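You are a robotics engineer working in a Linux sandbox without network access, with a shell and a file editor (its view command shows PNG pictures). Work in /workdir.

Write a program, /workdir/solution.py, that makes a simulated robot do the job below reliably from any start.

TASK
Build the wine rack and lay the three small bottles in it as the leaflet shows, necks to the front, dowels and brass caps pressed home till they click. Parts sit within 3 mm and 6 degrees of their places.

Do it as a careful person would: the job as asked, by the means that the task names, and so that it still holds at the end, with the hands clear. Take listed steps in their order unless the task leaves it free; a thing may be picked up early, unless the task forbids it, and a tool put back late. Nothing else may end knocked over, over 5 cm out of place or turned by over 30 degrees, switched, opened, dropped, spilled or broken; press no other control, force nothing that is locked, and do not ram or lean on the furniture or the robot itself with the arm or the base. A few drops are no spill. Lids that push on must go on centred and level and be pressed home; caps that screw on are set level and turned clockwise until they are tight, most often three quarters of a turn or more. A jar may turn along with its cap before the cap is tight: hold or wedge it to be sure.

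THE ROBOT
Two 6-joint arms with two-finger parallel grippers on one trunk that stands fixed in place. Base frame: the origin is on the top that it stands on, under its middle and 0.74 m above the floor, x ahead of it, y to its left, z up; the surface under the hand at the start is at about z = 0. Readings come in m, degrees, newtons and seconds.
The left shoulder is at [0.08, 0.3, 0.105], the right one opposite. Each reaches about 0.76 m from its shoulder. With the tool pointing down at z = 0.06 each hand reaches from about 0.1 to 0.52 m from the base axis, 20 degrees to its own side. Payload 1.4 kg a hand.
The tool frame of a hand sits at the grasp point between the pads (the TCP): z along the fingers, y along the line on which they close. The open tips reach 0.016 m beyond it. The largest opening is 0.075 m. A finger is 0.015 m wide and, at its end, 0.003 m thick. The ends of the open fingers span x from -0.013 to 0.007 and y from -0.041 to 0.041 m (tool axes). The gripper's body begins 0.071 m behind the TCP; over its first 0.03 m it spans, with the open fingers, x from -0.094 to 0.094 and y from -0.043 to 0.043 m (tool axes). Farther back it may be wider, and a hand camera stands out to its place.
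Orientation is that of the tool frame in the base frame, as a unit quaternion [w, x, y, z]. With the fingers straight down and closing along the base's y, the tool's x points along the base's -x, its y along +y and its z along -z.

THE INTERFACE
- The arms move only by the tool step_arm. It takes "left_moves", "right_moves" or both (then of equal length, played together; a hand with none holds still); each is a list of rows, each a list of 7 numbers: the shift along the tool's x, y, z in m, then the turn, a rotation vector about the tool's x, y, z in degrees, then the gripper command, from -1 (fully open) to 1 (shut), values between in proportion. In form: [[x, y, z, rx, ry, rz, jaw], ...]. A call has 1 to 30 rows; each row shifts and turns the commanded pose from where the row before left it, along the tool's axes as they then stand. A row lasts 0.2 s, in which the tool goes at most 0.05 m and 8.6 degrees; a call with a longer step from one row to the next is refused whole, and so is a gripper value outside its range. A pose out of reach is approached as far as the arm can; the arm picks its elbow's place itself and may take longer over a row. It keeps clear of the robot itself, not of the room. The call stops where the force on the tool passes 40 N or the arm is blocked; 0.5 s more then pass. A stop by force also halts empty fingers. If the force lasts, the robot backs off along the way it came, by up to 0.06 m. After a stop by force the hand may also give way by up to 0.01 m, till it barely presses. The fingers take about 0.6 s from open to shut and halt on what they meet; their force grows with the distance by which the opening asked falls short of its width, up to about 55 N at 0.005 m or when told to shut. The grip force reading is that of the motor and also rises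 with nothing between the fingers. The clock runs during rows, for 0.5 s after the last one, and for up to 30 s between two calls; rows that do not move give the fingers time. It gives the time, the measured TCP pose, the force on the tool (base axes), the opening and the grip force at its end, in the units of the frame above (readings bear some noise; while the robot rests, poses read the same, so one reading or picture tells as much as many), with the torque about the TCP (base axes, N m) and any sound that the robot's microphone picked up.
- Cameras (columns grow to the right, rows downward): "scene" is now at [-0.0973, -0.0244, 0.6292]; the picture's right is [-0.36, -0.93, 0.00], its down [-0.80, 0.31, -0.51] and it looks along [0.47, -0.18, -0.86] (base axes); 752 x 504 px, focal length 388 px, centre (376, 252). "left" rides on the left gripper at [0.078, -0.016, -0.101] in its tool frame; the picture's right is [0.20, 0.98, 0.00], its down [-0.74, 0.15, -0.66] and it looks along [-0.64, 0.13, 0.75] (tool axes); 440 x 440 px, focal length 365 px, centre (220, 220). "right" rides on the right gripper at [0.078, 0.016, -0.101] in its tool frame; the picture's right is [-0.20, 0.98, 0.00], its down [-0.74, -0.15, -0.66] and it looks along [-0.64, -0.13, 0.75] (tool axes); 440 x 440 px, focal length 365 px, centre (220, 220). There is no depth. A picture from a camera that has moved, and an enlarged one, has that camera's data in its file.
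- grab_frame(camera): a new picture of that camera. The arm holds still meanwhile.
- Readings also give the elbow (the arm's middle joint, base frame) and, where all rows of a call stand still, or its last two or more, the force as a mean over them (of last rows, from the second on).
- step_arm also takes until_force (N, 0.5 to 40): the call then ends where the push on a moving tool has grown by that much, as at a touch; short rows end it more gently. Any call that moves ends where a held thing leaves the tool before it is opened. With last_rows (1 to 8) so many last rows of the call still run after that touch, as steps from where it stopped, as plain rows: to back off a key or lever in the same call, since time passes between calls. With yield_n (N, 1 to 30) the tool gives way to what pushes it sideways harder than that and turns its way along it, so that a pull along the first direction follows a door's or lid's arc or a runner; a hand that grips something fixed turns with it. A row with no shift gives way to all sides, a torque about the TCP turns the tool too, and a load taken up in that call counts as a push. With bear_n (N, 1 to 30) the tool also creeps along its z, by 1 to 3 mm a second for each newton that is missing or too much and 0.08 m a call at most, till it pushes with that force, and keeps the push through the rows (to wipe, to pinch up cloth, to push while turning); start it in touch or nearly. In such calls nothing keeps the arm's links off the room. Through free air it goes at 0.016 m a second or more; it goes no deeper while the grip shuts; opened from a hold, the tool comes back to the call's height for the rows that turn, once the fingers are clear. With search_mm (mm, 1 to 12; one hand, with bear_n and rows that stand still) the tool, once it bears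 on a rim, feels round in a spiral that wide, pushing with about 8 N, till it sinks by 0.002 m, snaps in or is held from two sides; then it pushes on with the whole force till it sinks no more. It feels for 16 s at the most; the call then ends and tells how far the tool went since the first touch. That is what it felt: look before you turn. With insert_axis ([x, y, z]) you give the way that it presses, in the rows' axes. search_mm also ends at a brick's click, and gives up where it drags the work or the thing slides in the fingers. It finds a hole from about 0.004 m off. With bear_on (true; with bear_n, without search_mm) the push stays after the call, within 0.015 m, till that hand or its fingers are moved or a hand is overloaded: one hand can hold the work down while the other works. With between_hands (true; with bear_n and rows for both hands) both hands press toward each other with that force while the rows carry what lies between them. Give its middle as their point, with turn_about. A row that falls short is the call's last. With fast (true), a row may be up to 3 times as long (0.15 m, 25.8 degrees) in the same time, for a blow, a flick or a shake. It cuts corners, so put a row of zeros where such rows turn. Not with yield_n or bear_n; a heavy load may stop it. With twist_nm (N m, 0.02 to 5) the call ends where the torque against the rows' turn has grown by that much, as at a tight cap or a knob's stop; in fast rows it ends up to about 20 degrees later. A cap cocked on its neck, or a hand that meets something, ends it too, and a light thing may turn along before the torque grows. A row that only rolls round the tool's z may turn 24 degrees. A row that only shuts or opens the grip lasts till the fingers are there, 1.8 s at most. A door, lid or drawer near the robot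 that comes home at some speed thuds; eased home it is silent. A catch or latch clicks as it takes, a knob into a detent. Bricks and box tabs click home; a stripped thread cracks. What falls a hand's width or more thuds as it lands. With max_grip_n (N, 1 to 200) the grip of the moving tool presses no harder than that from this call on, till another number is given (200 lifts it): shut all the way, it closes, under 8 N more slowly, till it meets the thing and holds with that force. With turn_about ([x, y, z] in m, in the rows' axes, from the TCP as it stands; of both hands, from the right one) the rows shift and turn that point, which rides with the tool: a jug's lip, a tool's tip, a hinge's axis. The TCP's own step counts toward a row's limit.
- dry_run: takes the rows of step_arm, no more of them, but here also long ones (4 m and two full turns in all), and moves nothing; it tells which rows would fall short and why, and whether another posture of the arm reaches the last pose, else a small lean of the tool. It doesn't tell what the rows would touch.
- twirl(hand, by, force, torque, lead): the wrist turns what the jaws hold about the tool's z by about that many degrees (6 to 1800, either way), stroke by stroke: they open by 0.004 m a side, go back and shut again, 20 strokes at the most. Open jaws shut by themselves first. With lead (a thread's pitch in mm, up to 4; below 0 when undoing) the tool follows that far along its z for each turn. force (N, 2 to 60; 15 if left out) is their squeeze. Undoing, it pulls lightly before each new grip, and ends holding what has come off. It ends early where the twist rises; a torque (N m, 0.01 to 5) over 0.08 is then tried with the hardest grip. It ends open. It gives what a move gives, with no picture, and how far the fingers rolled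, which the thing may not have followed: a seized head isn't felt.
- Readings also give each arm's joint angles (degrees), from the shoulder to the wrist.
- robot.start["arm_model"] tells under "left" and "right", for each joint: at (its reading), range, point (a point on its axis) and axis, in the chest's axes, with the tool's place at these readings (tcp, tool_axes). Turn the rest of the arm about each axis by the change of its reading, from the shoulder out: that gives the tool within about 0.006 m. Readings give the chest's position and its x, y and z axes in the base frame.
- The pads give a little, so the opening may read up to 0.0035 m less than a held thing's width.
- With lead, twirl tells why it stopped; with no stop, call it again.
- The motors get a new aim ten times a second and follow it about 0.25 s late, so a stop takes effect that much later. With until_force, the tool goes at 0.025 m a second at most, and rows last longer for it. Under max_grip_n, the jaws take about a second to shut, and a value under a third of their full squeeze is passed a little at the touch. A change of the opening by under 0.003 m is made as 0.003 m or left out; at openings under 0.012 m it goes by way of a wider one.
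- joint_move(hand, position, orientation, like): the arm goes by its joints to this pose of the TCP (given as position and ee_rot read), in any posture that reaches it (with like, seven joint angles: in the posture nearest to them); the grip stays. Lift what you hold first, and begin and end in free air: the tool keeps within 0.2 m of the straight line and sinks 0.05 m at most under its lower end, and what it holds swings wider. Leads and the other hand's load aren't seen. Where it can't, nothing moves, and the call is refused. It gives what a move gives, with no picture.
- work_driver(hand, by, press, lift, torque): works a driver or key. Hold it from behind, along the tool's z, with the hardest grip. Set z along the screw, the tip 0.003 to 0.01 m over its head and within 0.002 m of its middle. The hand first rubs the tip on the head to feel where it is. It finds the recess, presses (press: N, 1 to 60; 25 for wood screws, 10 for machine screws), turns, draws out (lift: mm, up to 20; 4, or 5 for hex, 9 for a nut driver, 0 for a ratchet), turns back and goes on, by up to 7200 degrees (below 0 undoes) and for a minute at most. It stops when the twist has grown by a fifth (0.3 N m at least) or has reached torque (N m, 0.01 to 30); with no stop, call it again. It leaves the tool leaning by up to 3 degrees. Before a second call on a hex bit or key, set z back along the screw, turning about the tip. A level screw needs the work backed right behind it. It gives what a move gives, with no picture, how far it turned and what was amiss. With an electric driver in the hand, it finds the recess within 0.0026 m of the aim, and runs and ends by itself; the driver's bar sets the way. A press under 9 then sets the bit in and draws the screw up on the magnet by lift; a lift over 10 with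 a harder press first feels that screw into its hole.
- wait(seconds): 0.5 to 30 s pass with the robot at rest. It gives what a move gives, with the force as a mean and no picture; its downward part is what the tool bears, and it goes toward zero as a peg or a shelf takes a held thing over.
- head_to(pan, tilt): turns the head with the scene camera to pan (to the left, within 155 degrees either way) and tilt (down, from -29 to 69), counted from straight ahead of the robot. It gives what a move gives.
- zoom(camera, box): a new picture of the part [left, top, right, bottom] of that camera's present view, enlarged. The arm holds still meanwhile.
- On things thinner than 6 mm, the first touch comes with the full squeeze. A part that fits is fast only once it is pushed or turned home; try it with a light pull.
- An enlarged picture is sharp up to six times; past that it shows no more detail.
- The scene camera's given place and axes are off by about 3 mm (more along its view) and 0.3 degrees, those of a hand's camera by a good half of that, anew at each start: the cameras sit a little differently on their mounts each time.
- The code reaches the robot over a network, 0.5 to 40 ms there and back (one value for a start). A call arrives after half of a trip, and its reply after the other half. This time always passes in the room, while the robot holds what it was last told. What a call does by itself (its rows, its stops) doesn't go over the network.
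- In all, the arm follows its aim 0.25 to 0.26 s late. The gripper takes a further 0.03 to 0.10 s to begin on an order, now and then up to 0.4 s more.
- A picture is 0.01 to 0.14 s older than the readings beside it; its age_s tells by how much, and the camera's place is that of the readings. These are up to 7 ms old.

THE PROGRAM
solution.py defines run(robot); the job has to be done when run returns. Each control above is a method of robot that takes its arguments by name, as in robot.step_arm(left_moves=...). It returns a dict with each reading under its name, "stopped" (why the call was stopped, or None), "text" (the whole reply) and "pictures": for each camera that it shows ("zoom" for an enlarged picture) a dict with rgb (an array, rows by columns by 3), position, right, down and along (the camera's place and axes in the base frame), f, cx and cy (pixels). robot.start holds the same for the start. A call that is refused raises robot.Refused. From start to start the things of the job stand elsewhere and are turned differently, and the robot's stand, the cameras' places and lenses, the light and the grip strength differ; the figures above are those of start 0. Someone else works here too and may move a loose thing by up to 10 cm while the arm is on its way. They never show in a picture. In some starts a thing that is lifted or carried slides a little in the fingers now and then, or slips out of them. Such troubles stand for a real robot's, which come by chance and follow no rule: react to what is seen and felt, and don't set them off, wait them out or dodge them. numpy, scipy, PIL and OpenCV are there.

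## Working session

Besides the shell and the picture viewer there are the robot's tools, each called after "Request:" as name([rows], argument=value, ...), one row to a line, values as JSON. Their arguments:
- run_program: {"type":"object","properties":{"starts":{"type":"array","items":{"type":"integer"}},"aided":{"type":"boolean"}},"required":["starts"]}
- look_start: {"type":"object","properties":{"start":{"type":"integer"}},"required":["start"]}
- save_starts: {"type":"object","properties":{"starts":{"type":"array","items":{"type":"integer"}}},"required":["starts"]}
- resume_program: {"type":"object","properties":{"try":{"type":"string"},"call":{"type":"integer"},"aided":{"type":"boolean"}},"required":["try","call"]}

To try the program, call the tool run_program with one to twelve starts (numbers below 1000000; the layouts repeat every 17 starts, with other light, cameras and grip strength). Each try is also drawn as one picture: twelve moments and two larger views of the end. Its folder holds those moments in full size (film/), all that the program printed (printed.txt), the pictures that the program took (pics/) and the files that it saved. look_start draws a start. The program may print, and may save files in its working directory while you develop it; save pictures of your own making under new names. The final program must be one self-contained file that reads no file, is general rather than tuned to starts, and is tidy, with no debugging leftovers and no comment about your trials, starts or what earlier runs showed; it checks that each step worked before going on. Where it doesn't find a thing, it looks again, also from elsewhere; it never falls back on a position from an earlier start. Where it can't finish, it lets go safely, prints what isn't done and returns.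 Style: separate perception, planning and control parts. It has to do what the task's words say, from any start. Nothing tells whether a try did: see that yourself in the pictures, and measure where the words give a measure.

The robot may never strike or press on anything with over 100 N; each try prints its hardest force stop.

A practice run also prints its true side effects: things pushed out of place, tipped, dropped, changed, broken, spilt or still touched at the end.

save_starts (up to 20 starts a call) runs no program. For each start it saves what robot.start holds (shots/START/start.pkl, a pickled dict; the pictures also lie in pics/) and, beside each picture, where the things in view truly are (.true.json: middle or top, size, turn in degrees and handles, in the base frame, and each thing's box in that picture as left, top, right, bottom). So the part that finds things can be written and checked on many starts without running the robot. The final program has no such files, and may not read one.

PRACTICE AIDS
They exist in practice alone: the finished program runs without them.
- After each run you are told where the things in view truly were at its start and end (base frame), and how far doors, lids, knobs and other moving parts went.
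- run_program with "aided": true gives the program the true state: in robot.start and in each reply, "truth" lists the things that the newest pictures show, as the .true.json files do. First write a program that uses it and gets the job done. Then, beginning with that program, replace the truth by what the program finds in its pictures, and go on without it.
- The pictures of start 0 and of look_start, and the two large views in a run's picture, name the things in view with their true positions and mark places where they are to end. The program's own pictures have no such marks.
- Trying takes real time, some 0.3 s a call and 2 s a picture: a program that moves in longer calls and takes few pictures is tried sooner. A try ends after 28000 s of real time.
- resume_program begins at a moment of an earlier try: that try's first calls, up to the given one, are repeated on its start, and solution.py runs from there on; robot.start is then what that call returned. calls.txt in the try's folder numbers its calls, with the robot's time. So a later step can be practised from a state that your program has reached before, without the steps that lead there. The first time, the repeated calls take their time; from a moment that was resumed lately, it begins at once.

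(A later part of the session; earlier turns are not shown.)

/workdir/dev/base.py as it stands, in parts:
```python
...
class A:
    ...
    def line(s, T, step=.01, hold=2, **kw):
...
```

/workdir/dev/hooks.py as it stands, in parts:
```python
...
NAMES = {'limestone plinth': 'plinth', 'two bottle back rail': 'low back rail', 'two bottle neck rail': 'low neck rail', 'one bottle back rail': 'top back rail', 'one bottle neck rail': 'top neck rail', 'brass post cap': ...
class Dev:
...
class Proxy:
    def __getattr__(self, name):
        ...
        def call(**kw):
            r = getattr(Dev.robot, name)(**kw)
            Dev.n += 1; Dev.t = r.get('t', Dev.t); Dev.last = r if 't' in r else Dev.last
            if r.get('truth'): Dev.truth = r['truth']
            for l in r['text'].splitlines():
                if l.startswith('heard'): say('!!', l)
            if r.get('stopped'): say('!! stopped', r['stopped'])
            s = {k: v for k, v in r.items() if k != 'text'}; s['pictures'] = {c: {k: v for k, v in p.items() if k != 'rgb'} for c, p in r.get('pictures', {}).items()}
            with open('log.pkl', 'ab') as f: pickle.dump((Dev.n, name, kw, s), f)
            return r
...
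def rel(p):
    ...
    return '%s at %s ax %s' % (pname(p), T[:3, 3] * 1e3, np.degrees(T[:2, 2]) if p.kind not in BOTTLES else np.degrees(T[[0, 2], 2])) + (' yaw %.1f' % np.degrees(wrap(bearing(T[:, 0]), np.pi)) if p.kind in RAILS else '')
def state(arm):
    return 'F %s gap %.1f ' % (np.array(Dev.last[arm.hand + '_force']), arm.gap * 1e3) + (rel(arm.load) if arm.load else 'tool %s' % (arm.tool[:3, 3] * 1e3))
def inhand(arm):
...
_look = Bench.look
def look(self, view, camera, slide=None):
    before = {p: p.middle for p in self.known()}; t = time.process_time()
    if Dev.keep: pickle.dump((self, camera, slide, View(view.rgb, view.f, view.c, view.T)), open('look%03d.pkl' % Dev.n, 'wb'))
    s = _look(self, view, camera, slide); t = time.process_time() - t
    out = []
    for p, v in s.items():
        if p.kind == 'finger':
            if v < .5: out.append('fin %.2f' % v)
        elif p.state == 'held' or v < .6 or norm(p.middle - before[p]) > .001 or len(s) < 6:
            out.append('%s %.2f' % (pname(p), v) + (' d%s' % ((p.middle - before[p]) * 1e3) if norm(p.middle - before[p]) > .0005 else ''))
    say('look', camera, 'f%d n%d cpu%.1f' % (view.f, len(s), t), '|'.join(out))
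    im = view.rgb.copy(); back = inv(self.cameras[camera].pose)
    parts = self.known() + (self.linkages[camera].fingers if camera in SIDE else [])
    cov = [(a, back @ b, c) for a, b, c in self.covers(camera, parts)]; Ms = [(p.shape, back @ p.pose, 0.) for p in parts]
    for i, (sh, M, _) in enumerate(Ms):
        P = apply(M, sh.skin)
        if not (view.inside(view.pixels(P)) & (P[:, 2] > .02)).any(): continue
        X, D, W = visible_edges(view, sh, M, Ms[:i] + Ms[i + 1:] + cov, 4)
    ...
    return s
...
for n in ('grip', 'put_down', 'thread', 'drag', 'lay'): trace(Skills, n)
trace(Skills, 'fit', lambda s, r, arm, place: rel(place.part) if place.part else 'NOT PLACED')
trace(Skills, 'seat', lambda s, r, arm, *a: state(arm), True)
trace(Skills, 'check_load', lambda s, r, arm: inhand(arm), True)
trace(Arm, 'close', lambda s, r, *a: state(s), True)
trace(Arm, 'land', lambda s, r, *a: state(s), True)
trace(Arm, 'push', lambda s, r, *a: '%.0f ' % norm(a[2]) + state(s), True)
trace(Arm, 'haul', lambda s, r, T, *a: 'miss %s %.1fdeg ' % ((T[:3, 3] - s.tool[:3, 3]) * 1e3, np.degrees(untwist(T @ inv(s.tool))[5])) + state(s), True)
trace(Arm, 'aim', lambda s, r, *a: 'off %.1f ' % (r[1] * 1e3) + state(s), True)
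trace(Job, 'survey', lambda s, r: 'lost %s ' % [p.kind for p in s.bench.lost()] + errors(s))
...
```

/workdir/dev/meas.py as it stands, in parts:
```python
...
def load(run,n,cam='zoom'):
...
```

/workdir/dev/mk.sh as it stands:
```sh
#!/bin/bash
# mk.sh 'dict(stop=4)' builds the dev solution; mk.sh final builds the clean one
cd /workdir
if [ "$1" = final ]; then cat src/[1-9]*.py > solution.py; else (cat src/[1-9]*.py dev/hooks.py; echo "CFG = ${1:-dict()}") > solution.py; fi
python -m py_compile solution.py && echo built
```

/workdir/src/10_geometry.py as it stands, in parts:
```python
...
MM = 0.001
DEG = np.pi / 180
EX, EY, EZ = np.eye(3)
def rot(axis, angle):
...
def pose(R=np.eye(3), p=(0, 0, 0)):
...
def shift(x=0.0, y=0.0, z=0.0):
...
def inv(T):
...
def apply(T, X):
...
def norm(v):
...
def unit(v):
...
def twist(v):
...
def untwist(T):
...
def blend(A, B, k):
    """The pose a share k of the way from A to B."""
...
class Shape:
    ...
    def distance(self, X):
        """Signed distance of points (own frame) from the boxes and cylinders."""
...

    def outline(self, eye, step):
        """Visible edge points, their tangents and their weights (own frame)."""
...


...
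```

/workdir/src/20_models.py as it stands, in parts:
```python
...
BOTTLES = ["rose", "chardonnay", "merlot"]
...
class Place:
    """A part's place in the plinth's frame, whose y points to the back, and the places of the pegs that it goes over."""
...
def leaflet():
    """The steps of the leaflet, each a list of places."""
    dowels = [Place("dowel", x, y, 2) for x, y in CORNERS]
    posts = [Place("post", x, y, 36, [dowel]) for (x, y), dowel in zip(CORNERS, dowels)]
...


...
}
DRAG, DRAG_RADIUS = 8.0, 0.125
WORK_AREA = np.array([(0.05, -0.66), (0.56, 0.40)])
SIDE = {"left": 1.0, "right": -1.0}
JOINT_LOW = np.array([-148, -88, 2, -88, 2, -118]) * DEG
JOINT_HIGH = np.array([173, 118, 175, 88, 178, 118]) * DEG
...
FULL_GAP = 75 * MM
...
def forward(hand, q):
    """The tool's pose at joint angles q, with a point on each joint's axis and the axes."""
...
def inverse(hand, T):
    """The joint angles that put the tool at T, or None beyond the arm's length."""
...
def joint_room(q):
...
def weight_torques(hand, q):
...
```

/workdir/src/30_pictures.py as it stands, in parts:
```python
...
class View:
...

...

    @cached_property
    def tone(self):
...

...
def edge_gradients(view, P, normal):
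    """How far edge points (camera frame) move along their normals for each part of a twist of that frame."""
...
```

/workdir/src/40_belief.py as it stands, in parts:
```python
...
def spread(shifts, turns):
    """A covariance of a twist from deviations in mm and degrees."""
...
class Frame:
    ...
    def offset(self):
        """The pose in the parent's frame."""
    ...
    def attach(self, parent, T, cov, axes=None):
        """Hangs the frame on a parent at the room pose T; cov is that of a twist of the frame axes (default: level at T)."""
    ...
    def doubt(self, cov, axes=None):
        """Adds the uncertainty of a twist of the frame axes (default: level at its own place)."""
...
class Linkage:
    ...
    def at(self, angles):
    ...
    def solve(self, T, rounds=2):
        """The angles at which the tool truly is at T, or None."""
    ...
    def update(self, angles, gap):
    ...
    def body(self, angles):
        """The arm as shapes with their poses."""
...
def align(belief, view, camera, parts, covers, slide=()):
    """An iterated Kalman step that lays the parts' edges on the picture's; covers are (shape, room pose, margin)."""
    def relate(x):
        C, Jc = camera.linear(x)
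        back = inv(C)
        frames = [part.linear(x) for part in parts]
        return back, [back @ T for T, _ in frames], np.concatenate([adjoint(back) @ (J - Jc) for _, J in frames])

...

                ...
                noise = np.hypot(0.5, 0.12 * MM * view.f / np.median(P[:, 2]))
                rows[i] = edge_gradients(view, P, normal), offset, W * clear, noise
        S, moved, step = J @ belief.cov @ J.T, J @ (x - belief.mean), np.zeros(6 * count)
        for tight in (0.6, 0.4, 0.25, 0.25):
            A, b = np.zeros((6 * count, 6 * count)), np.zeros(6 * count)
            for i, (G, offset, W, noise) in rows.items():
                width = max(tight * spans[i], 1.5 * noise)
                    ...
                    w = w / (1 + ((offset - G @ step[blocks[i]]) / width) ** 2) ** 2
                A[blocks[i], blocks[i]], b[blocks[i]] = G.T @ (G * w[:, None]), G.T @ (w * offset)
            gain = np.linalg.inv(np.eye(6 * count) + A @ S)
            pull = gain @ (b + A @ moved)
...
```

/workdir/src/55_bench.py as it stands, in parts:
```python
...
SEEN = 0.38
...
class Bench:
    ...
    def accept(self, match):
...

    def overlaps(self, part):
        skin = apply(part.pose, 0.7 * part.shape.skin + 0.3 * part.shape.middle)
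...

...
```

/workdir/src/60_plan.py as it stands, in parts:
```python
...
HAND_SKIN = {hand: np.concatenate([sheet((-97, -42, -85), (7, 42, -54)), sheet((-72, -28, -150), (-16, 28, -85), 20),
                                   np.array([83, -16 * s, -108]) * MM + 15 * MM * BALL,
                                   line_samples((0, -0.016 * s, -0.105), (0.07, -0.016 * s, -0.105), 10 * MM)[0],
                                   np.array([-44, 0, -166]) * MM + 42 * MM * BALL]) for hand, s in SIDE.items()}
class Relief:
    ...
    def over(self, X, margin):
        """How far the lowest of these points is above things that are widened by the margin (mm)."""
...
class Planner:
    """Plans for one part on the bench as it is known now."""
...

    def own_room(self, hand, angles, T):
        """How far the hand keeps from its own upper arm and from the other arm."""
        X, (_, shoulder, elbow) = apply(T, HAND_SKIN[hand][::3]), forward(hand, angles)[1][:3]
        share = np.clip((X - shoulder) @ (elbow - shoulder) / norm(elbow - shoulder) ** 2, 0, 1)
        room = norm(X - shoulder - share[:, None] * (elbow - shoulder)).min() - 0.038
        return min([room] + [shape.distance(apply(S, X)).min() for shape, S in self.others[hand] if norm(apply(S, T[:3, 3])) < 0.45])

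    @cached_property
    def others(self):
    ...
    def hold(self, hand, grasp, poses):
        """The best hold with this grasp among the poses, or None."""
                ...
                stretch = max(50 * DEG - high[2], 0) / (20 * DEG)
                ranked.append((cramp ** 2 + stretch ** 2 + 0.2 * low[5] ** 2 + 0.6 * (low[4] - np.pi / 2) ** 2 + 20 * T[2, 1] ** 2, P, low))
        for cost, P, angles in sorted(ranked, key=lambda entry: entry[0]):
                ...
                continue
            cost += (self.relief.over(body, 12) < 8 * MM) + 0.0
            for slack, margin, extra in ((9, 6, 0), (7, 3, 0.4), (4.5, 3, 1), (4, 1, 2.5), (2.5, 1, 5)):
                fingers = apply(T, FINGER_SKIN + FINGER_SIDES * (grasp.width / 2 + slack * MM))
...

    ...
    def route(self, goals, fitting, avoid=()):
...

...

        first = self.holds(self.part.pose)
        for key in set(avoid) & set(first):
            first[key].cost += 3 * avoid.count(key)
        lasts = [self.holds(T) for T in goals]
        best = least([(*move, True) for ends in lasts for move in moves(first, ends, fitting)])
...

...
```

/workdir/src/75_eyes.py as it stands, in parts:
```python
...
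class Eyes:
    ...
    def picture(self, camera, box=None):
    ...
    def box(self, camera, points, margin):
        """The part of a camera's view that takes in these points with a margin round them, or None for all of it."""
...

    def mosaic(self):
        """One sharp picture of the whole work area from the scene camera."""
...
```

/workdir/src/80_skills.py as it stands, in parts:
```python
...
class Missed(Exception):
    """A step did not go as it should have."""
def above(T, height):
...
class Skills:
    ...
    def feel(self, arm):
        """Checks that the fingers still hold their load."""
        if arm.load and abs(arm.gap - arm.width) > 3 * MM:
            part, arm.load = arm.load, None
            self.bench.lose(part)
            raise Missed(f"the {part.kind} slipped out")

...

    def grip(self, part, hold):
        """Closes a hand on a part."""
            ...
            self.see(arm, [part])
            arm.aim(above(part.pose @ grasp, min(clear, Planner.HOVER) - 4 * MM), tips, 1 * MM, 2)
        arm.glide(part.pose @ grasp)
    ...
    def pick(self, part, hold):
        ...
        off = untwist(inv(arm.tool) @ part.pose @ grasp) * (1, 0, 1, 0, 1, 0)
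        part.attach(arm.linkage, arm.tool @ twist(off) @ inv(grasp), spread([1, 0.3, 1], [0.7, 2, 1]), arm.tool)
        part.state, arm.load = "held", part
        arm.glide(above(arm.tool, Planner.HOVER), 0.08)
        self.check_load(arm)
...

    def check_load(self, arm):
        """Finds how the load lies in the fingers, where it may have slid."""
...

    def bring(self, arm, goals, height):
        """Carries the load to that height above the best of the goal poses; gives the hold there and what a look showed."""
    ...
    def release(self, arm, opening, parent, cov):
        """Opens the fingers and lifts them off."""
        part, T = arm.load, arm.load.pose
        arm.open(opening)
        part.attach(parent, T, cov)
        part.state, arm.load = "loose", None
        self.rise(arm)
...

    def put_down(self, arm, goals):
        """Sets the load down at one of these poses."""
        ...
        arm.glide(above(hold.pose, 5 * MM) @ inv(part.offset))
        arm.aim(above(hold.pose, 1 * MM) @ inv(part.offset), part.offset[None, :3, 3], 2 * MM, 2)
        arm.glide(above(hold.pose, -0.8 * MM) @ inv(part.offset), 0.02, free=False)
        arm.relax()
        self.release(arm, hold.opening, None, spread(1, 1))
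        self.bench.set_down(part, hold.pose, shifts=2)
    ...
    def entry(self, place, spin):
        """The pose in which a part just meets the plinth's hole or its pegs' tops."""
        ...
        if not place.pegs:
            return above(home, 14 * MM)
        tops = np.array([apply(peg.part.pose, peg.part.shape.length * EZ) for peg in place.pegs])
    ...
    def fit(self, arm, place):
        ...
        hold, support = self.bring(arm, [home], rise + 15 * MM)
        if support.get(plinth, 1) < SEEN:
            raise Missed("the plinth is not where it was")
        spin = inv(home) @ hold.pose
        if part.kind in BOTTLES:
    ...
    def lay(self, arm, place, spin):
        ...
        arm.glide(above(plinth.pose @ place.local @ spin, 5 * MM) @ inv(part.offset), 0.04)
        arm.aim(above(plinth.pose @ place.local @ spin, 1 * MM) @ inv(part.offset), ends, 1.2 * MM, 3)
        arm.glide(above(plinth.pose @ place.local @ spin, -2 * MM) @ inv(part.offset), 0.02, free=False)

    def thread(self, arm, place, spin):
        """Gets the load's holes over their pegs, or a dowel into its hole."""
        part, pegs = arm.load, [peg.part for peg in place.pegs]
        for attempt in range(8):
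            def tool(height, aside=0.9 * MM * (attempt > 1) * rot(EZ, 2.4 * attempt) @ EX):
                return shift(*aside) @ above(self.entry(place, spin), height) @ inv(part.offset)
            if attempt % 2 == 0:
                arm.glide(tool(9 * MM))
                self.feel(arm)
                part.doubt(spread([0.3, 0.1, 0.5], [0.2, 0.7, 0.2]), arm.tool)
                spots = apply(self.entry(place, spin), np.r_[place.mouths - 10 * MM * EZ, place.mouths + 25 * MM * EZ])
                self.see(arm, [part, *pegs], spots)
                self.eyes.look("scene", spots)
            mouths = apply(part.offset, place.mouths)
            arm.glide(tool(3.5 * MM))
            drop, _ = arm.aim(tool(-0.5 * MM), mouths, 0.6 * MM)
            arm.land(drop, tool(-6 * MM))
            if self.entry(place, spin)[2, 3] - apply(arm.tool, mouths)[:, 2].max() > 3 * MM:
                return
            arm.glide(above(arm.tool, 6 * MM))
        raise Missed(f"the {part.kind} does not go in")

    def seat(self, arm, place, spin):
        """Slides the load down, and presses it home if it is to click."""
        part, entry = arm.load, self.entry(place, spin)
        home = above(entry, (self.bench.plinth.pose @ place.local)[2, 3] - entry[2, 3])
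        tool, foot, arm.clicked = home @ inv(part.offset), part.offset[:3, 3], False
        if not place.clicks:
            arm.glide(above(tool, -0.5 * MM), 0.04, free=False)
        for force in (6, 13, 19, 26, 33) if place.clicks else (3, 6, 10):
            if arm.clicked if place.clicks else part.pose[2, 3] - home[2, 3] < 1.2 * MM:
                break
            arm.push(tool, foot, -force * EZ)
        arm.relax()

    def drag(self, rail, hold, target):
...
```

View /workdir/pics/m.png

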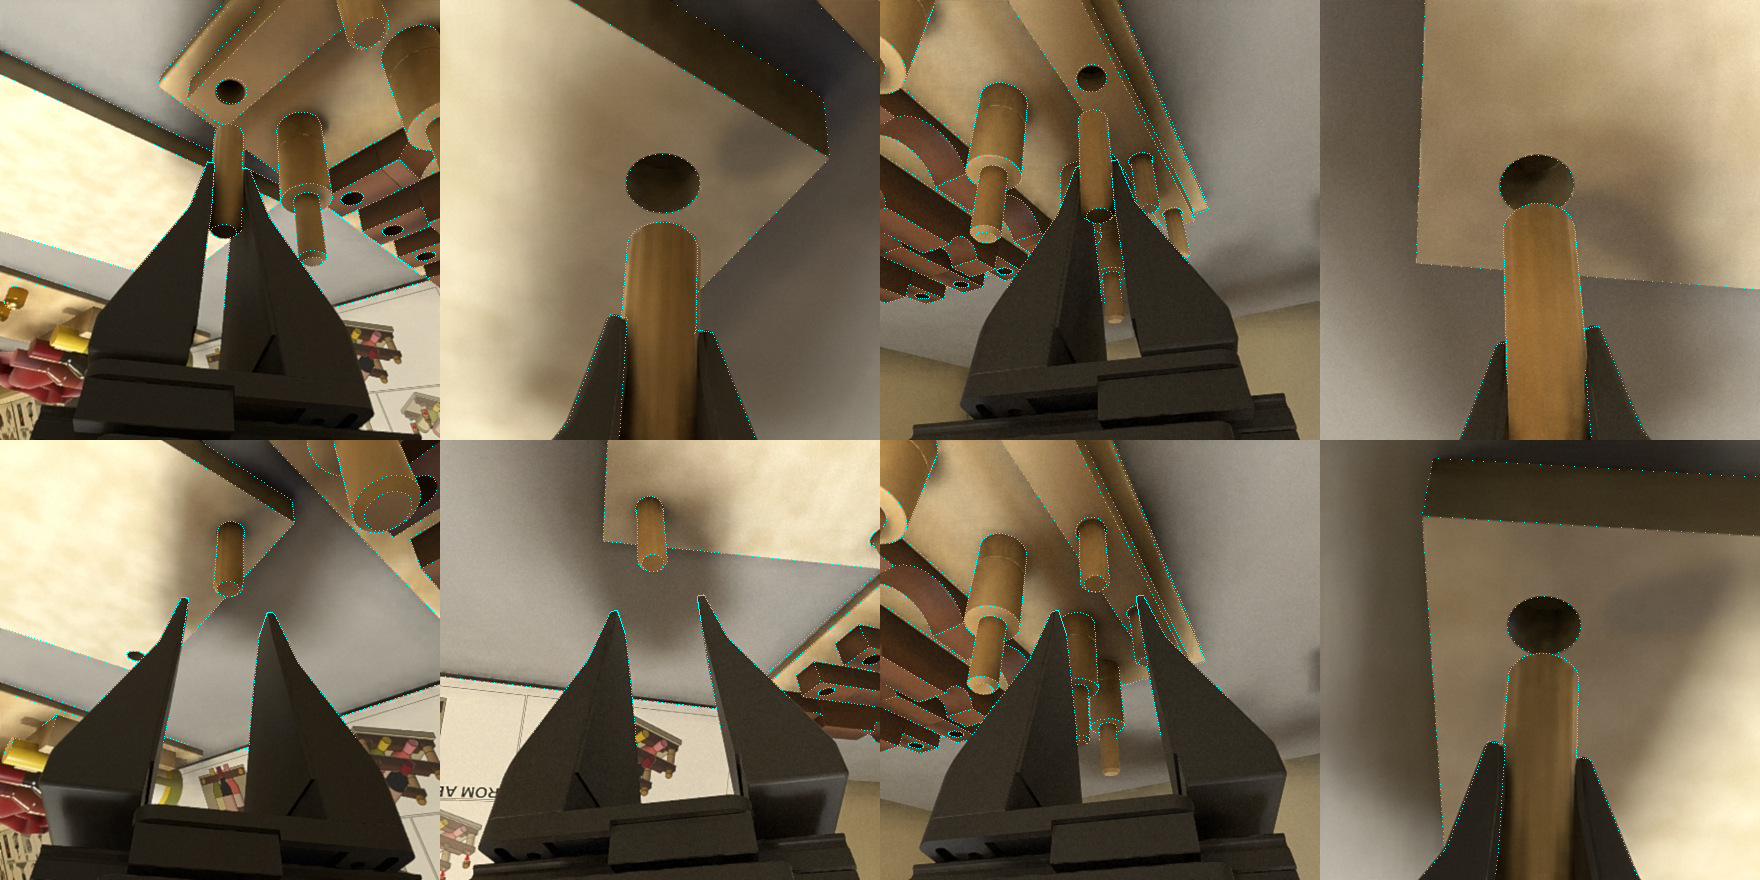

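```bash
cd /workdir; cat > dev/ed.py <<'EOF'
import glob
def path(k): return glob.glob(f'/workdir/src/{k}_*.py')[0] if str(k).isdigit() else k
def sub(k, old, new, count=1):
    p=path(k);s=open(p).read(); assert s.count(old)==count,(p,old[:80],s.count(old)); open(p,'w').write(s.replace(old,new))
def between(k, a, b, new):
    p=path(k);s=open(p).read();i=s.index(a);j=s.index(b,i+1) if b else len(s);open(p,'w').write(s[:i]+new+s[j:])
EOF
cat > src/70_arm.py <<'EOF'
# ======================================================================================
# Control: one arm, with its joints' friction and play made up for
# ======================================================================================

class Blocked(Exception):
    """A move was stopped before its end."""


def eased(count):
    """Shares of a way for count rows, gentle at both ends."""
    speed = np.minimum(np.minimum(np.arange(count) + 0.6, np.arange(count)[::-1] + 0.4), 2.6)
    return np.cumsum(speed) / speed.sum()


def jaw_for(gap):
    return float(np.clip(1 - 2 * gap / FULL_GAP, -1, 1))


class Arm:
    """Moves one arm through link angles; the command leads each joint by what its friction and play take."""
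    STIFFNESS = np.array([80, 80, 80, 10, 10, 10])
    PLAY = np.array([0.2, 0.04, 0.04, 0.06, 0.1, 0.1]) * DEG
    SLACK = np.array([0.08, 0.08, 0.08, 0.12, 0.12, 0.15]) * DEG

    def __init__(self, robot, hand, linkage):
        self.robot, self.hand, self.linkage = robot, hand, linkage
        self.jaw, self.squeeze, self.clicked = -1.0, 200, False
        self.load, self.width, self.weight = None, 0.0, 0.0
        self.bias, self.way, self.stiction = np.zeros(6), np.zeros(6), np.array([0.47, 0.55, 0.55, 0.5, 0.62, 0.7]) * DEG
        self.read(robot.start)
        self.command, self.anchored = self.motors.copy(), False

    @property
    def angles(self):
        return self.linkage.angles

    @property
    def tool(self):
        return self.linkage.pose

    def read(self, reply, before=None):
        w, *xyz = reply[self.hand + "_ee_rot"]
        self.gap, self.motors = reply[self.hand + "_finger_gap"], np.delete(reply[self.hand + "_joint angles"], 2) * DEG
        self.clicked |= any(line.startswith("heard") and ("snap" in line or "click" in line) for line in reply["text"].splitlines())
        self.sense(pose(Rotation.from_quat([*xyz, w]).as_matrix(), reply[self.hand + "_position"]), before)

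    def sense(self, reading, before=None):
        """Takes the joints from a reading of the tool's pose; within their play the links stay where they were before."""
        angles = inverse(self.hand, reading)
        self.reading, self.motors = reading, self.motors if angles is None else angles
        before = next(a for a in (before, self.angles, self.motors) if a is not None)
        self.linkage.update(np.clip(before, self.motors - self.PLAY, self.motors + self.PLAY), self.gap)

    def effects(self, points, angles):
        """How points that ride with the tool (three rows each) and then its turn follow the joints."""
        T, joints, axes = forward(self.hand, angles)
        return np.concatenate([np.cross(axes, p - joints).T for p in apply(T, points)] + [axes.T])

    def give(self, point, wrench, angles):
        """By how much the commands must lead the joints for a force through a point of the tool and a torque (room axes)."""
        return self.effects([point], angles).T @ wrench / self.STIFFNESS

    def lags(self, angles):
        """How far the commands lead the motors to carry the load, and how much farther to move them."""
        droop = self.give(np.zeros(3), self.weight * np.eye(6)[2], angles)
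        return self.bias + droop, self.stiction + 0.12 * np.abs(weight_torques(self.hand, angles) / self.STIFFNESS - droop)

    def anchor(self):
        """Sets the robot's own commanded pose, which the rows build on, to the one kept here."""
        T = forward(self.hand, self.command)[0]
        *xyz, w = Rotation.from_matrix(T[:3, :3]).as_quat()
        try:
            self.read(self.robot.joint_move(hand=self.hand, position=T[:3, 3].tolist(), orientation=[w, *xyz],
                                            like=np.insert(self.command / DEG, 2, 0).tolist()))
            self.anchored = True
        except self.robot.Refused:
            self.anchored = False

    def send(self, commands, jaws=None, before=None, **options):
        """Plays joint commands as rows."""
        if not self.anchored:
            self.anchor()
        rows, last = [], self.command
        for command, jaw in zip(commands, np.broadcast_to(self.jaw if jaws is None else jaws, len(commands))):
            command = np.clip(command, JOINT_LOW - DEG, JOINT_HIGH + DEG)
            for count in range(1, 200):
                poses = [forward(self.hand, last + (command - last) * k / count)[0] for k in range(count + 1)]
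                steps = np.array([untwist(inv(A) @ B) for A, B in zip(poses, poses[1:])])
                if norm(steps[:, :3]).max() < 0.049 and norm(steps[:, 3:]).max() < 8.5 * DEG:
                    break
            rows += [([*step[:3], *step[3:] / DEG, float(jaw)], last + (command - last) * (k + 1) / count)
                     for k, step in enumerate(steps)]
            last = command
        for first in range(0, len(rows), 30):
            batch = rows[first:first + 30]
            reply = self.robot.step_arm(**{self.hand + "_moves": [row for row, _ in batch]}, max_grip_n=self.squeeze, **options)
            self.command, self.jaw = batch[-1][1], batch[-1][0][6]
            self.read(reply, before)
            if reply["stopped"] or first + 30 >= len(rows) and np.abs(self.command - self.motors)[:3].max() > 14 * DEG:
                self.command, self.anchored = self.motors + self.lags(self.angles)[0], False
                self.way = np.zeros(6)
                raise Blocked(reply["stopped"] or "the arm fell short")

    def lead(self, path):
        """The commands that take the links along a path of angles."""
        commands, command, links = [], self.command.copy(), self.angles.copy()
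        far = np.abs(np.array(path) - links).max(0) > 0.8 * DEG
        for target in path:
            error, (droop, friction) = target - links, self.lags(target)
            onward = error * self.way > 0
            moving = (np.abs(error) > self.SLACK) | onward
            self.way = np.where(moving, np.sign(error), self.way)
            fresh = target + droop + self.way * (friction + self.PLAY - 0.08 * DEG * ~far)
            command = np.where(onward & ~far, command + error, np.where(moving, fresh, command))
            links = np.where(moving, target, links)
            commands.append(command)
        return commands

    def follow(self, path, rest=1, jaw=None, free=True):
        """Follows a path of link angles; in free air the joints that moved show their lag."""
        start, motors, commands = self.angles, self.motors, self.lead(path)
        self.send(commands + commands[-1:] * rest, jaw, path[-5] if len(path) > 5 else start)
        if free:
            droop, friction = self.lags(self.angles)
            surplus = self.command - self.motors - droop - self.way * friction
            if np.abs(surplus).max() > 3 * DEG:
                self.command, self.anchored, self.way = self.motors + droop, False, np.zeros(6)
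                raise Blocked("the arm fell short")
            moved = (np.abs(self.motors - motors) > 0.5 * DEG) & (np.abs(path[-1] - path[len(path) // 2 - 1]) > 0.3 * DEG)
            self.bias += 0.2 * moved * np.clip(surplus, -0.6 * DEG, 0.6 * DEG)
            self.stiction += 0.08 * moved * self.way * np.clip(surplus, -0.4 * DEG, 0.4 * DEG)

    def sweep(self, legs, pace=1.0, **options):
        """Goes along legs, each a list of link angles, straight in the joints and slowing between the legs."""
        path = [self.angles]
        for leg in legs:
            corners = np.array([path[-1], *leg])
            fine = np.concatenate([np.linspace(a, b, 4, endpoint=False) for a, b in zip(corners, corners[1:])] + [corners[-1:]])
            way = [forward(self.hand, angles)[0] for angles in fine]
            steps = np.array([untwist(inv(A) @ B) for A, B in zip(way, way[1:])])
            rows = np.r_[0, np.cumsum(np.maximum(norm(steps[:, :3]) / 0.04, norm(steps[:, 3:]) / (7 * DEG)) / pace + 1e-6)]
            shares = eased(int(rows[-1] + min(rows[-1] + 1, 3)))
            path += list(np.transpose([np.interp(shares * rows[-1], rows, joint) for joint in fine.T]))
        self.follow(path[1:], **options)

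    def reach(self, T):
        angles = self.linkage.solve(T)
        if joint_room(angles) < -1.5 * DEG:
            raise Blocked("out of reach")
        return angles

    def straight(self, T, speed):
        """The link angles, row by row, of a straight way to the tool pose T."""
        start = self.tool
        step = untwist(inv(start) @ T)
        rows = max(norm(step[:3]), 0.15 * norm(step[3:])) / (0.2 * speed)
        return [self.reach(blend(start, T, k)) for k in eased(int(rows + min(rows + 1, 2)))]

    def glide(self, T, speed=0.06, **options):
        self.follow(self.straight(T, speed), **options)

    def aim(self, T, points, within, landing=True, tries=5):
        """Trims the joints, the wrist's above all, till the points are right above their places at T.

        For a landing they are to be where the shoulder alone would lower them to these; gives its turn for that.
        """
        for attempt in range(tries + 1):
            error, G = self.reach(T) - self.angles, self.effects(points, self.angles)
            heights = np.zeros(len(G), bool)
            heights[2:-3:3] = True
            down = G[:, 1] / G[heights, 1].mean() if landing else heights
            across = G - np.outer(down, G[heights].mean(0))
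            across *= np.r_[np.tile([1, 1, 0.5], len(points)), [0.02] * 3][:, None]
            left = (across @ error).reshape(-1, 3)
            off = norm(left[:-1]).max()
            if off < within and norm(left[-1]) < 0.02 * 2 * DEG or attempt == tries:
                return (G[heights] @ error).mean() / G[heights, 1].mean(), off
            effort = np.array([0.2, 10, 0.35, 0.02, 0.02, 0.005]) * np.where(error * self.way < 0, 1.5, 1)
            change = np.linalg.lstsq(np.r_[across, np.diag(effort)], np.r_[left.ravel(), np.zeros(6)], rcond=None)[0]
            change[np.abs(change) < self.SLACK] = 0
            if change.any():
                self.follow([self.angles + change])

    def land(self, drop, depth):
        """Lowers the tool by this turn of the shoulder, then goes straight on by that depth."""
        touch = self.angles + drop * np.eye(6)[1]
        deep = self.reach(shift(z=-depth) @ self.linkage.at(touch))
        extra = np.eye(6)[1] * 0.3 * DEG
        self.follow([*np.linspace(self.angles, touch + extra, 4)[1:], *np.linspace(touch + extra, deep + extra, 4)], free=False)

    def push(self, T, point, force, rows=4):
        """Heads for T and presses down through a point of the tool, as the joints' springs need it."""
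        give, (droop, friction) = self.give(point, -force * np.eye(6)[2], self.angles), self.lags(self.angles)
        goal = self.reach(T) + droop + give + friction * np.eye(6)[1]
        self.way = np.zeros(6)
        self.send([*np.linspace(self.command, goal, rows + 1)[1:], goal])

    def haul(self, T, point, wrench, speed):
        """Goes straight to T against a drag that takes this force through a point of the tool and this torque."""
        path = self.straight(T, speed)
        commands = [command + self.give(point, wrench, angles) for command, angles in zip(self.lead(path), path)]
        self.way = np.zeros(6)
        self.send([*np.linspace(self.command, commands[0], 4)[1:], *commands[1:], commands[-1]])

    def relax(self):
        """Stops pushing on anything."""
        still, self.way = self.motors + self.lags(self.angles)[0], np.zeros(6)
        self.send([(self.command + still) / 2, still])

    def open(self, gap):
        self.send([self.command] * 3, jaw_for(gap))

    def close(self, force):
        self.squeeze = force
        self.send([self.command] * 3, 1.0)


EOF
cd dev; python - <<'EOF'
from ed import *
sub(20,'Place("dowel", x, y, 2)','Place("dowel", x, y, 4)')
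sub(20,'DRAG, DRAG_RADIUS','BOTTLE_WEIGHT = 3.0\nDRAG, DRAG_RADIUS')
# edge bias nuisance
sub(40,'''                rows[i] = edge_gradients(view, P, normal), offset, W * clear, noise
''','''                G = edge_gradients(view, P, normal)
                swell = (G[:, :3] * (parts[i].shape.outward(X) @ M[:3, :3].T)).sum(1) * noise * np.median(P[:, 2]) / view.f
                rows[i] = G, offset, W * clear, noise, 0.7 * swell
''')
sub(40,'for i, (G, offset, W, noise) in rows.items():','for i, (G, offset, W, noise, swell) in rows.items():',2)
sub(40,'''                A[blocks[i], blocks[i]], b[blocks[i]] = G.T @ (G * w[:, None]), G.T @ (w * offset)
''','''                weighted = G.T * w - np.outer(G.T @ (w * swell), w * swell) / (1 + w @ swell ** 2)
                A[blocks[i], blocks[i]], b[blocks[i]] = weighted @ G, weighted @ offset
''')
sub(40,'''    """An iterated Kalman step that lays the parts' edges on the picture's; covers are (shape, room pose, margin)."""
''','''    """An iterated Kalman step that lays the parts' edges on the picture's; covers are (shape, room pose, margin).

    Light makes things look a little thicker or thinner than they are, so each part may swell as a whole.
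    """
''')
sub(10,'''    def outline(self, eye, step):''','''    def outward(self, X):
        """The directions away from the solid's core at points of its surface."""
        depth = (self.high - self.low).min() / 2
        return unit(X - np.clip(X, self.low + depth, self.high - depth))

    def outline(self, eye, step):''')
# planner
between(60,'    def own_room','    @cached_property','''    def own_room(self, hand, angles, T):
        """How far the hand keeps from its own upper arm and from the other arm."""
        X, (_, shoulder, elbow) = apply(T, HAND_SKIN[hand][::2]), forward(hand, angles)[1][:3]
        share = np.clip((X - shoulder) @ (elbow - shoulder) / norm(elbow - shoulder) ** 2, 0, 1)
        room = min(norm(X - shoulder - share[:, None] * (elbow - shoulder)).min() - 0.052, (154 * DEG - angles[2]) * 0.25)
        return min([room] + [shape.distance(apply(S, X)).min() for shape, S in self.others[hand] if norm(apply(S, T[:3, 3])) < 0.45])

''')
sub(60,'''                ranked.append((cramp ** 2 + stretch ** 2 + 0.2''','''                span = (norm(T[:2, 3] - (0.06, 0.3 * SIDE[hand])) - 0.29) / 0.22
                ranked.append((cramp ** 2 + stretch ** 2 + span ** 2 + 0.3 * (hand == "left") + 0.2''')
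sub(60,'''            cost += (self.relief.over(body, 12) < 8 * MM) + 0.0
''','''            cost += float(self.relief.over(body, 12) < 8 * MM) + 1.5 * (body[:, 0].min() < 0.085)
''')
sub(60,'''        for key in set(avoid) & set(first):
            first[key].cost += 3 * avoid.count(key)
''','''        for key, hold in first.items():
            hold.cost += sum(2 * (tried == key) + 0.8 * (tried[0] == key[0]) for tried in avoid)
''')
# skills
sub(80,"arm.aim(above(part.pose @ grasp, min(clear, Planner.HOVER) - 4 * MM), tips, 1 * MM, 2)","arm.aim(part.pose @ grasp, tips, 1 * MM, False, 3)")
sub(80,'spread([1, 0.3, 1], [0.7, 2, 1]), arm.tool)','spread([0.6, 0.3, 0.5], [0.7, 1.5, 1]), arm.tool)')
sub(80,'''        part.state, arm.load = "held", part
''','''        part.state, arm.load, arm.weight = "held", part, BOTTLE_WEIGHT * (part.kind in BOTTLES)
''')
sub(80,'part, arm.load = arm.load, None\n','part, arm.load, arm.weight = arm.load, None, 0.0\n')
sub(80,'''        arm.open(opening)
        part.attach(parent, T, cov)
''','''        arm.weight = 0.0
        arm.relax()
        part, T = arm.load, arm.load.pose
        arm.open(opening)
        part.attach(parent, T, cov)
''')
sub(80,'''        part, T = arm.load, arm.load.pose
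        arm.weight''','''        arm.weight''')
between(80,'    def check_load','    def bring','''    def check_load(self, arm, points=None):
        """Finds how the load lies in the fingers, where it may have slid."""
        self.feel(arm)
        support = self.bench.follow(self.eyes.shot(arm.hand, points), arm.hand, arm.load)
        if support.get(arm.load, 0) < SEEN:
            raise Missed(f"the {arm.load.kind} has shifted in the fingers")
        return support

''')
sub(80,'''        arm.aim(above(hold.pose, 1 * MM) @ inv(part.offset), part.offset[None, :3, 3], 2 * MM, 2)
        arm.glide(above(hold.pose, -0.8 * MM) @ inv(part.offset), 0.02, free=False)
        arm.relax()
''','''        self.lower(arm, hold.pose, 0.8 * MM)
''')
sub(80,'''    def put_down(''','''    def lower(self, arm, T, give):
        """Lowers the load till it rests at T."""
        for _ in range(3):
            arm.glide(above(T, -give) @ inv(arm.load.offset), 0.02, free=False)
            if arm.load.pose[2, 3] < T[2, 3] + 0.7 * MM:
                break

    def put_down(''')
sub(80,'return above(home, 14 * MM)','return above(home, 12 * MM)')
sub(80,'''        arm.aim(above(plinth.pose @ place.local @ spin, 1 * MM) @ inv(part.offset), ends, 1.2 * MM, 3)
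        arm.glide(above(plinth.pose @ place.local @ spin, -2 * MM) @ inv(part.offset), 0.02, free=False)
''','''        arm.aim(plinth.pose @ place.local @ spin @ inv(part.offset), ends, 1 * MM, False, 3)
        self.lower(arm, plinth.pose @ place.local @ spin, 1.5 * MM)
''')
between(80,'    def thread','    def seat','''    def thread(self, arm, place, spin):
        """Gets the load's holes over their pegs, or a dowel into its hole."""
        def tool(height):
            return shift(*aside) @ above(self.entry(place, spin), height) @ inv(part.offset)

        def depth():
            return self.entry(place, spin)[2, 3] - apply(part.pose, place.mouths)[:, 2].max()

        part = arm.load
        for attempt in range(8):
            aside = 1.0 * MM * (attempt > 1) * rot(EZ, 2.4 * attempt) @ EX
            arm.glide(tool(6 * MM), 0.05)
            if depth() > -3 * MM:
                arm.glide(tool(7 * MM), 0.05)
            if attempt % 2 == 0:
                spots = apply(self.entry(place, spin), np.r_[place.mouths - 10 * MM * EZ, place.mouths + 25 * MM * EZ])
                self.expect(self.check_load(arm, spots), [peg.part for peg in place.pegs])
                self.eyes.look("scene", spots)
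            drop, _ = arm.aim(tool(-0.5 * MM), apply(part.offset, place.mouths), 0.6 * MM)
            arm.land(drop, 5.5 * MM)
            if 1 * MM < depth() < 3.5 * MM:
                arm.push(above(arm.tool, -3 * MM), part.offset[:3, 3], 3)
            if depth() > 3.5 * MM:
                return
            arm.glide(above(arm.tool, 5 * MM))
        raise Missed(f"the {part.kind} does not go in")

''')
sub(80,'''        for force in (6, 13, 19, 26, 33) if place.clicks else (3, 6, 10):''','''        for force in (5, 11, 17, 24, 31) if place.clicks else (2, 5, 9):''')
sub(80,'''            arm.push(tool, foot, -force * EZ)
        arm.relax()
''','''            arm.push(tool, foot, force)
''')
between(80,'    def see','    def grip','''    def see(self, arm, parts):
        self.expect(self.eyes.look(arm.hand), parts)

    @staticmethod
    def expect(support, parts):
        """Checks that a look showed these parts where they were thought to be."""
        for part in parts:
            if support.get(part, 1) < SEEN:
                raise Missed(f"the {part.kind} is not where it was")

''')
sub(80,'''        if support.get(plinth, 1) < SEEN:
            raise Missed("the plinth is not where it was")
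''','''        self.expect(support, [plinth])
''')
between(75,'    def look(','    def mosaic','''    def shot(self, camera, points=None):
        """A picture, a close one if points are given."""
        return self.picture(camera, None if points is None else self.box(camera, np.reshape(points, (-1, 3)), 25 * MM))

    def look(self, camera, points=None, slide=None):
        return self.bench.look(self.shot(camera, points), camera, slide)

''')
sub(55,'''    def overlaps(self''','''    def follow(self, view, hand, part):
        """Takes in a picture of a held part, which has either stayed as it was in the fingers or slid."""
        mean, cov, tool = self.belief.mean.copy(), self.belief.cov.copy(), self.linkages[hand].pose
        skin = apply(part.offset, part.shape.skin)
        for shifts, swing in ((1.5, 2.5), (6, 12)):
            part.doubt(spread([shifts / 2, 0.1, shifts], [0.2, swing, 0.2]), tool)
            match = self.match(view, hand, [part], [part])
            if match.support[part] > 0.55:
                break
        moved = apply(part.local @ twist(match.mean[part.block]), part.shape.skin) - skin
        near = norm(skin) < 50 * MM
        if norm(np.cross(moved, unit(skin - self.cameras[hand].local[:3, 3])))[near].max() < 1.3 * MM:
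            self.belief.mean, self.belief.cov = mean, cov
        elif match.support[part] > SEEN:
            self.accept(match)
        return self.look(view, hand)

    def overlaps(self''')
sub('/workdir/dev/hooks.py',"s = {k: v for k, v in r.items() if k != 'text'}","s = dict(r)")
sub('/workdir/dev/hooks.py',"'%.0f ' % norm(a[2])","'%.0f ' % a[2]")
sub('/workdir/dev/hooks.py',"lambda s, r, arm: inhand(arm)","lambda s, r, arm, *a: inhand(arm) + ' ' + terr(arm.load)")
sub('/workdir/dev/hooks.py',"(rel(arm.load) if arm.load else","(rel(arm.load) + ' ' + terr(arm.load) if arm.load else")
sub('/workdir/dev/hooks.py',"def state(arm):","""def terr(p):
    c = [q for q in Dev.truth if NAMES.get(q['name']) == p.kind and norm(p.middle - q['centre']) < .02]
    return 'err %s' % ((p.middle - min(c, key=lambda q: norm(p.middle - q['centre']))['centre']) * 1e3) if c else ''
def state(arm):""")
sub('/workdir/dev/hooks.py',"lambda s, r, arm, place: rel(place.part) if","lambda s, r, arm, place: rel(place.part) + ' ' + terr(place.part) + ' plinth ' + terr(s.bench.plinth) if")
sub('/workdir/dev/hooks.py',"lambda s, r, *a: 'off %.1f '","lambda s, r, *a, **k: 'off %.1f '")
EOF
cd ..; dev/mk.sh 'dict(stop=8,troubles=2,keep=1)'
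```

```text
built
```

Request:
run_program(starts=[6,7], aided=true)

```text
start 6: the program ran to its end; ended at 168 s after 124 calls; force stops 0; side effects: wine dowel0 is still touched; picture: runs/015_start6/film.png
truly, at the start (base frame, m): limestone plinth middle [0.199, -0.111, 0.008], turned 10.0 degrees; rack post middle [0.263, 0.218, 0.051], turned -90.0 degrees; rack post middle [0.257, 0.163, 0.051], turned -67.0 degrees; rack post middle [0.263, 0.094, 0.051], turned -90.0 degrees; rack post middle [0.263, 0.032, 0.051], turned -90.0 degrees; two bottle back rail middle [0.313, 0.125, 0.019], turned -90.0 degrees; two bottle neck rail middle [0.361, 0.125, 0.025], turned -90.0 degrees; one bottle back rail middle [0.409, 0.125, 0.019], turned -90.0 degrees; one bottle neck rail middle [0.457, 0.125, 0.025], turned -90.0 degrees; small merlot bottle middle [0.375, -0.425, 0.043], turned -90.0 degrees; small rose bottle middle [0.375, -0.505, 0.043], turned -90.0 degrees; small chardonnay bottle middle [0.375, -0.345, 0.043], turned -90.0 degrees; beech dowel middle [0.212, 0.218, 0.035], turned -90.0 degrees; brass post cap middle [0.223, -0.332, 0.02], turned -90.0 degrees; beech dowel middle [0.212, 0.156, 0.035], turned -90.0 degrees; beech dowel middle [0.212, 0.094, 0.035], turned -90.0 degrees
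truly, at the end (base frame, m): limestone plinth middle [0.199, -0.111, 0.008], turned 10.0 degrees; rack post middle [0.263, 0.218, 0.051], turned -90.0 degrees; two bottle back rail middle [0.313, 0.125, 0.019], turned -90.0 degrees; two bottle neck rail middle [0.361, 0.125, 0.025], turned -90.0 degrees; one bottle back rail middle [0.409, 0.125, 0.019], turned -90.0 degrees; one bottle neck rail middle [0.457, 0.125, 0.025], turned -90.0 degrees; small merlot bottle middle [0.375, -0.425, 0.043], turned -90.0 degrees; small rose bottle middle [0.375, -0.505, 0.043], turned -90.0 degrees; small chardonnay bottle middle [0.375, -0.345, 0.043], turned -90.0 degrees; beech dowel middle [0.118, -0.175, 0.076], turned -150.0 degrees; brass post cap middle [0.223, -0.332, 0.02], turned -90.0 degrees; beech dowel middle [0.095, -0.067, 0.028], turned -89.0 degrees; brass post cap middle [0.223, -0.394, 0.02], turned -90.0 degrees; brass post cap middle [0.21, -0.468, 0.02], turned -34.0 degrees; brass post cap middle [0.223, -0.518, 0.02], turned -90.0 degrees; board of wine bottles middle [0.335, -0.425, 0.021], turned -90.0 degrees
Trouble: the arm fell short
"solution.py", line 2088, in g
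    try: r = f(self, *a, **k)
             ~^^^^^^^^^^^^^^^
  File "solution.py", line 2026, in recover
    self.skills.rise(arm)
    ~~~~~~~~~~~~~~~~^^^^^
  File "solution.py", line 1808, in rise
    return arm.glide(above(arm.tool, height), 0.08)
           ~~~~~~~~~^^^^^^^^^^^^^^^^^^^^^^^^^^^^^^^
  File "solution.py", line 1573, in glide
    self.follow(self.straight(T, speed), **options)
    ~~~~~~~~~~~^^^^^^^^^^^^^^^^^^^^^^^^^^^^^^^^^^^^
  File "solution.py", line 1541, in follow
    raise Blocked("the arm fell short")
<run_path>.Blocked: the arm fell short

done 3 troubles 1 t 167.6 cpu 24

start 7: the program ran to its end; ended at 12 s after 6 calls; force stops 0; side effects: none; picture: runs/015_start7/film.png
truly, at the start (base frame, m): limestone plinth middle [0.307, -0.161, 0.008], turned -91.0 degrees; rack post middle [0.263, 0.218, 0.051], turned -90.0 degrees; rack post middle [0.263, 0.156, 0.051], turned -90.0 degrees; rack post middle [0.175, 0.163, 0.042], turned 69.0 degrees; rack post middle [0.257, -0.04, 0.027], turned -179.0 degrees; two bottle back rail middle [0.313, 0.125, 0.019], turned -90.0 degrees; two bottle neck rail middle [0.361, 0.125, 0.025], turned -90.0 degrees; one bottle back rail middle [0.409, 0.125, 0.019], turned -90.0 degrees; one bottle neck rail middle [0.465, 0.188, 0.025], turned 87.0 degrees; small merlot bottle middle [0.375, -0.425, 0.043], turned -90.0 degrees; small chardonnay bottle middle [0.375, -0.345, 0.043], turned -90.0 degrees; beech dowel middle [0.212, 0.218, 0.035], turned -90.0 degrees; brass post cap middle [0.223, -0.332, 0.02], turned -90.0 degrees; beech dowel middle [0.212, 0.156, 0.035], turned -90.0 degrees; beech dowel middle [0.158, 0.099, 0.006], turned 2.0 degrees; beech dowel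 middle [0.212, 0.032, 0.035], turned -90.0 degrees
truly, at the end (base frame, m): limestone plinth middle [0.307, -0.161, 0.008], turned -91.0 degrees; rack post middle [0.263, 0.218, 0.051], turned -90.0 degrees; rack post middle [0.263, 0.156, 0.051], turned -90.0 degrees; rack post middle [0.175, 0.163, 0.042], turned 69.0 degrees; rack post middle [0.257, -0.04, 0.027], turned -179.0 degrees; two bottle back rail middle [0.313, 0.125, 0.019], turned -90.0 degrees; two bottle neck rail middle [0.361, 0.125, 0.025], turned -90.0 degrees; one bottle back rail middle [0.409, 0.125, 0.019], turned -90.0 degrees; one bottle neck rail middle [0.465, 0.188, 0.025], turned 87.0 degrees; small merlot bottle middle [0.375, -0.425, 0.043], turned -90.0 degrees; small rose bottle middle [0.375, -0.505, 0.043], turned -90.0 degrees; small chardonnay bottle middle [0.375, -0.345, 0.043], turned -90.0 degrees; beech dowel middle [0.212, 0.218, 0.035], turned -90.0 degrees; brass post cap middle [0.223, -0.332, 0.02], turned -90.0 degrees; beech dowel middle [0.212, 0.156, 0.035], turned -90.0 degrees; brass post cap middle [0.223, -0.394, 0.02], turned -90.0 degrees
ine 2179, in run
    _run(Proxy())
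    ~~~~^^^^^^^^^
  File "solution.py", line 2046, in run
    job.survey()
    ~~~~~~~~~~^^
  File "solution.py", line 2088, in g
    try: r = f(self, *a, **k)
             ~^^^^^^^^^^^^^^^
  File "solution.py", line 1956, in survey
    self.arms["right"].sweep([ASIDE["right"]])
    ~~~~~~~~~~~~~~~~~~~~~~~~^^^^^^^^^^^^^^^^^^
  File "solution.py", line 1557, in sweep
    self.follow(path[1:], **options)
    ~~~~~~~~~~~^^^^^^^^^^^^^^^^^^^^^
  File "solution.py", line 1541, in follow
    raise Blocked("the arm fell short")
<run_path>.Blocked: the arm fell short

done 0 troubles 0 t 11.6 cpu 1
```

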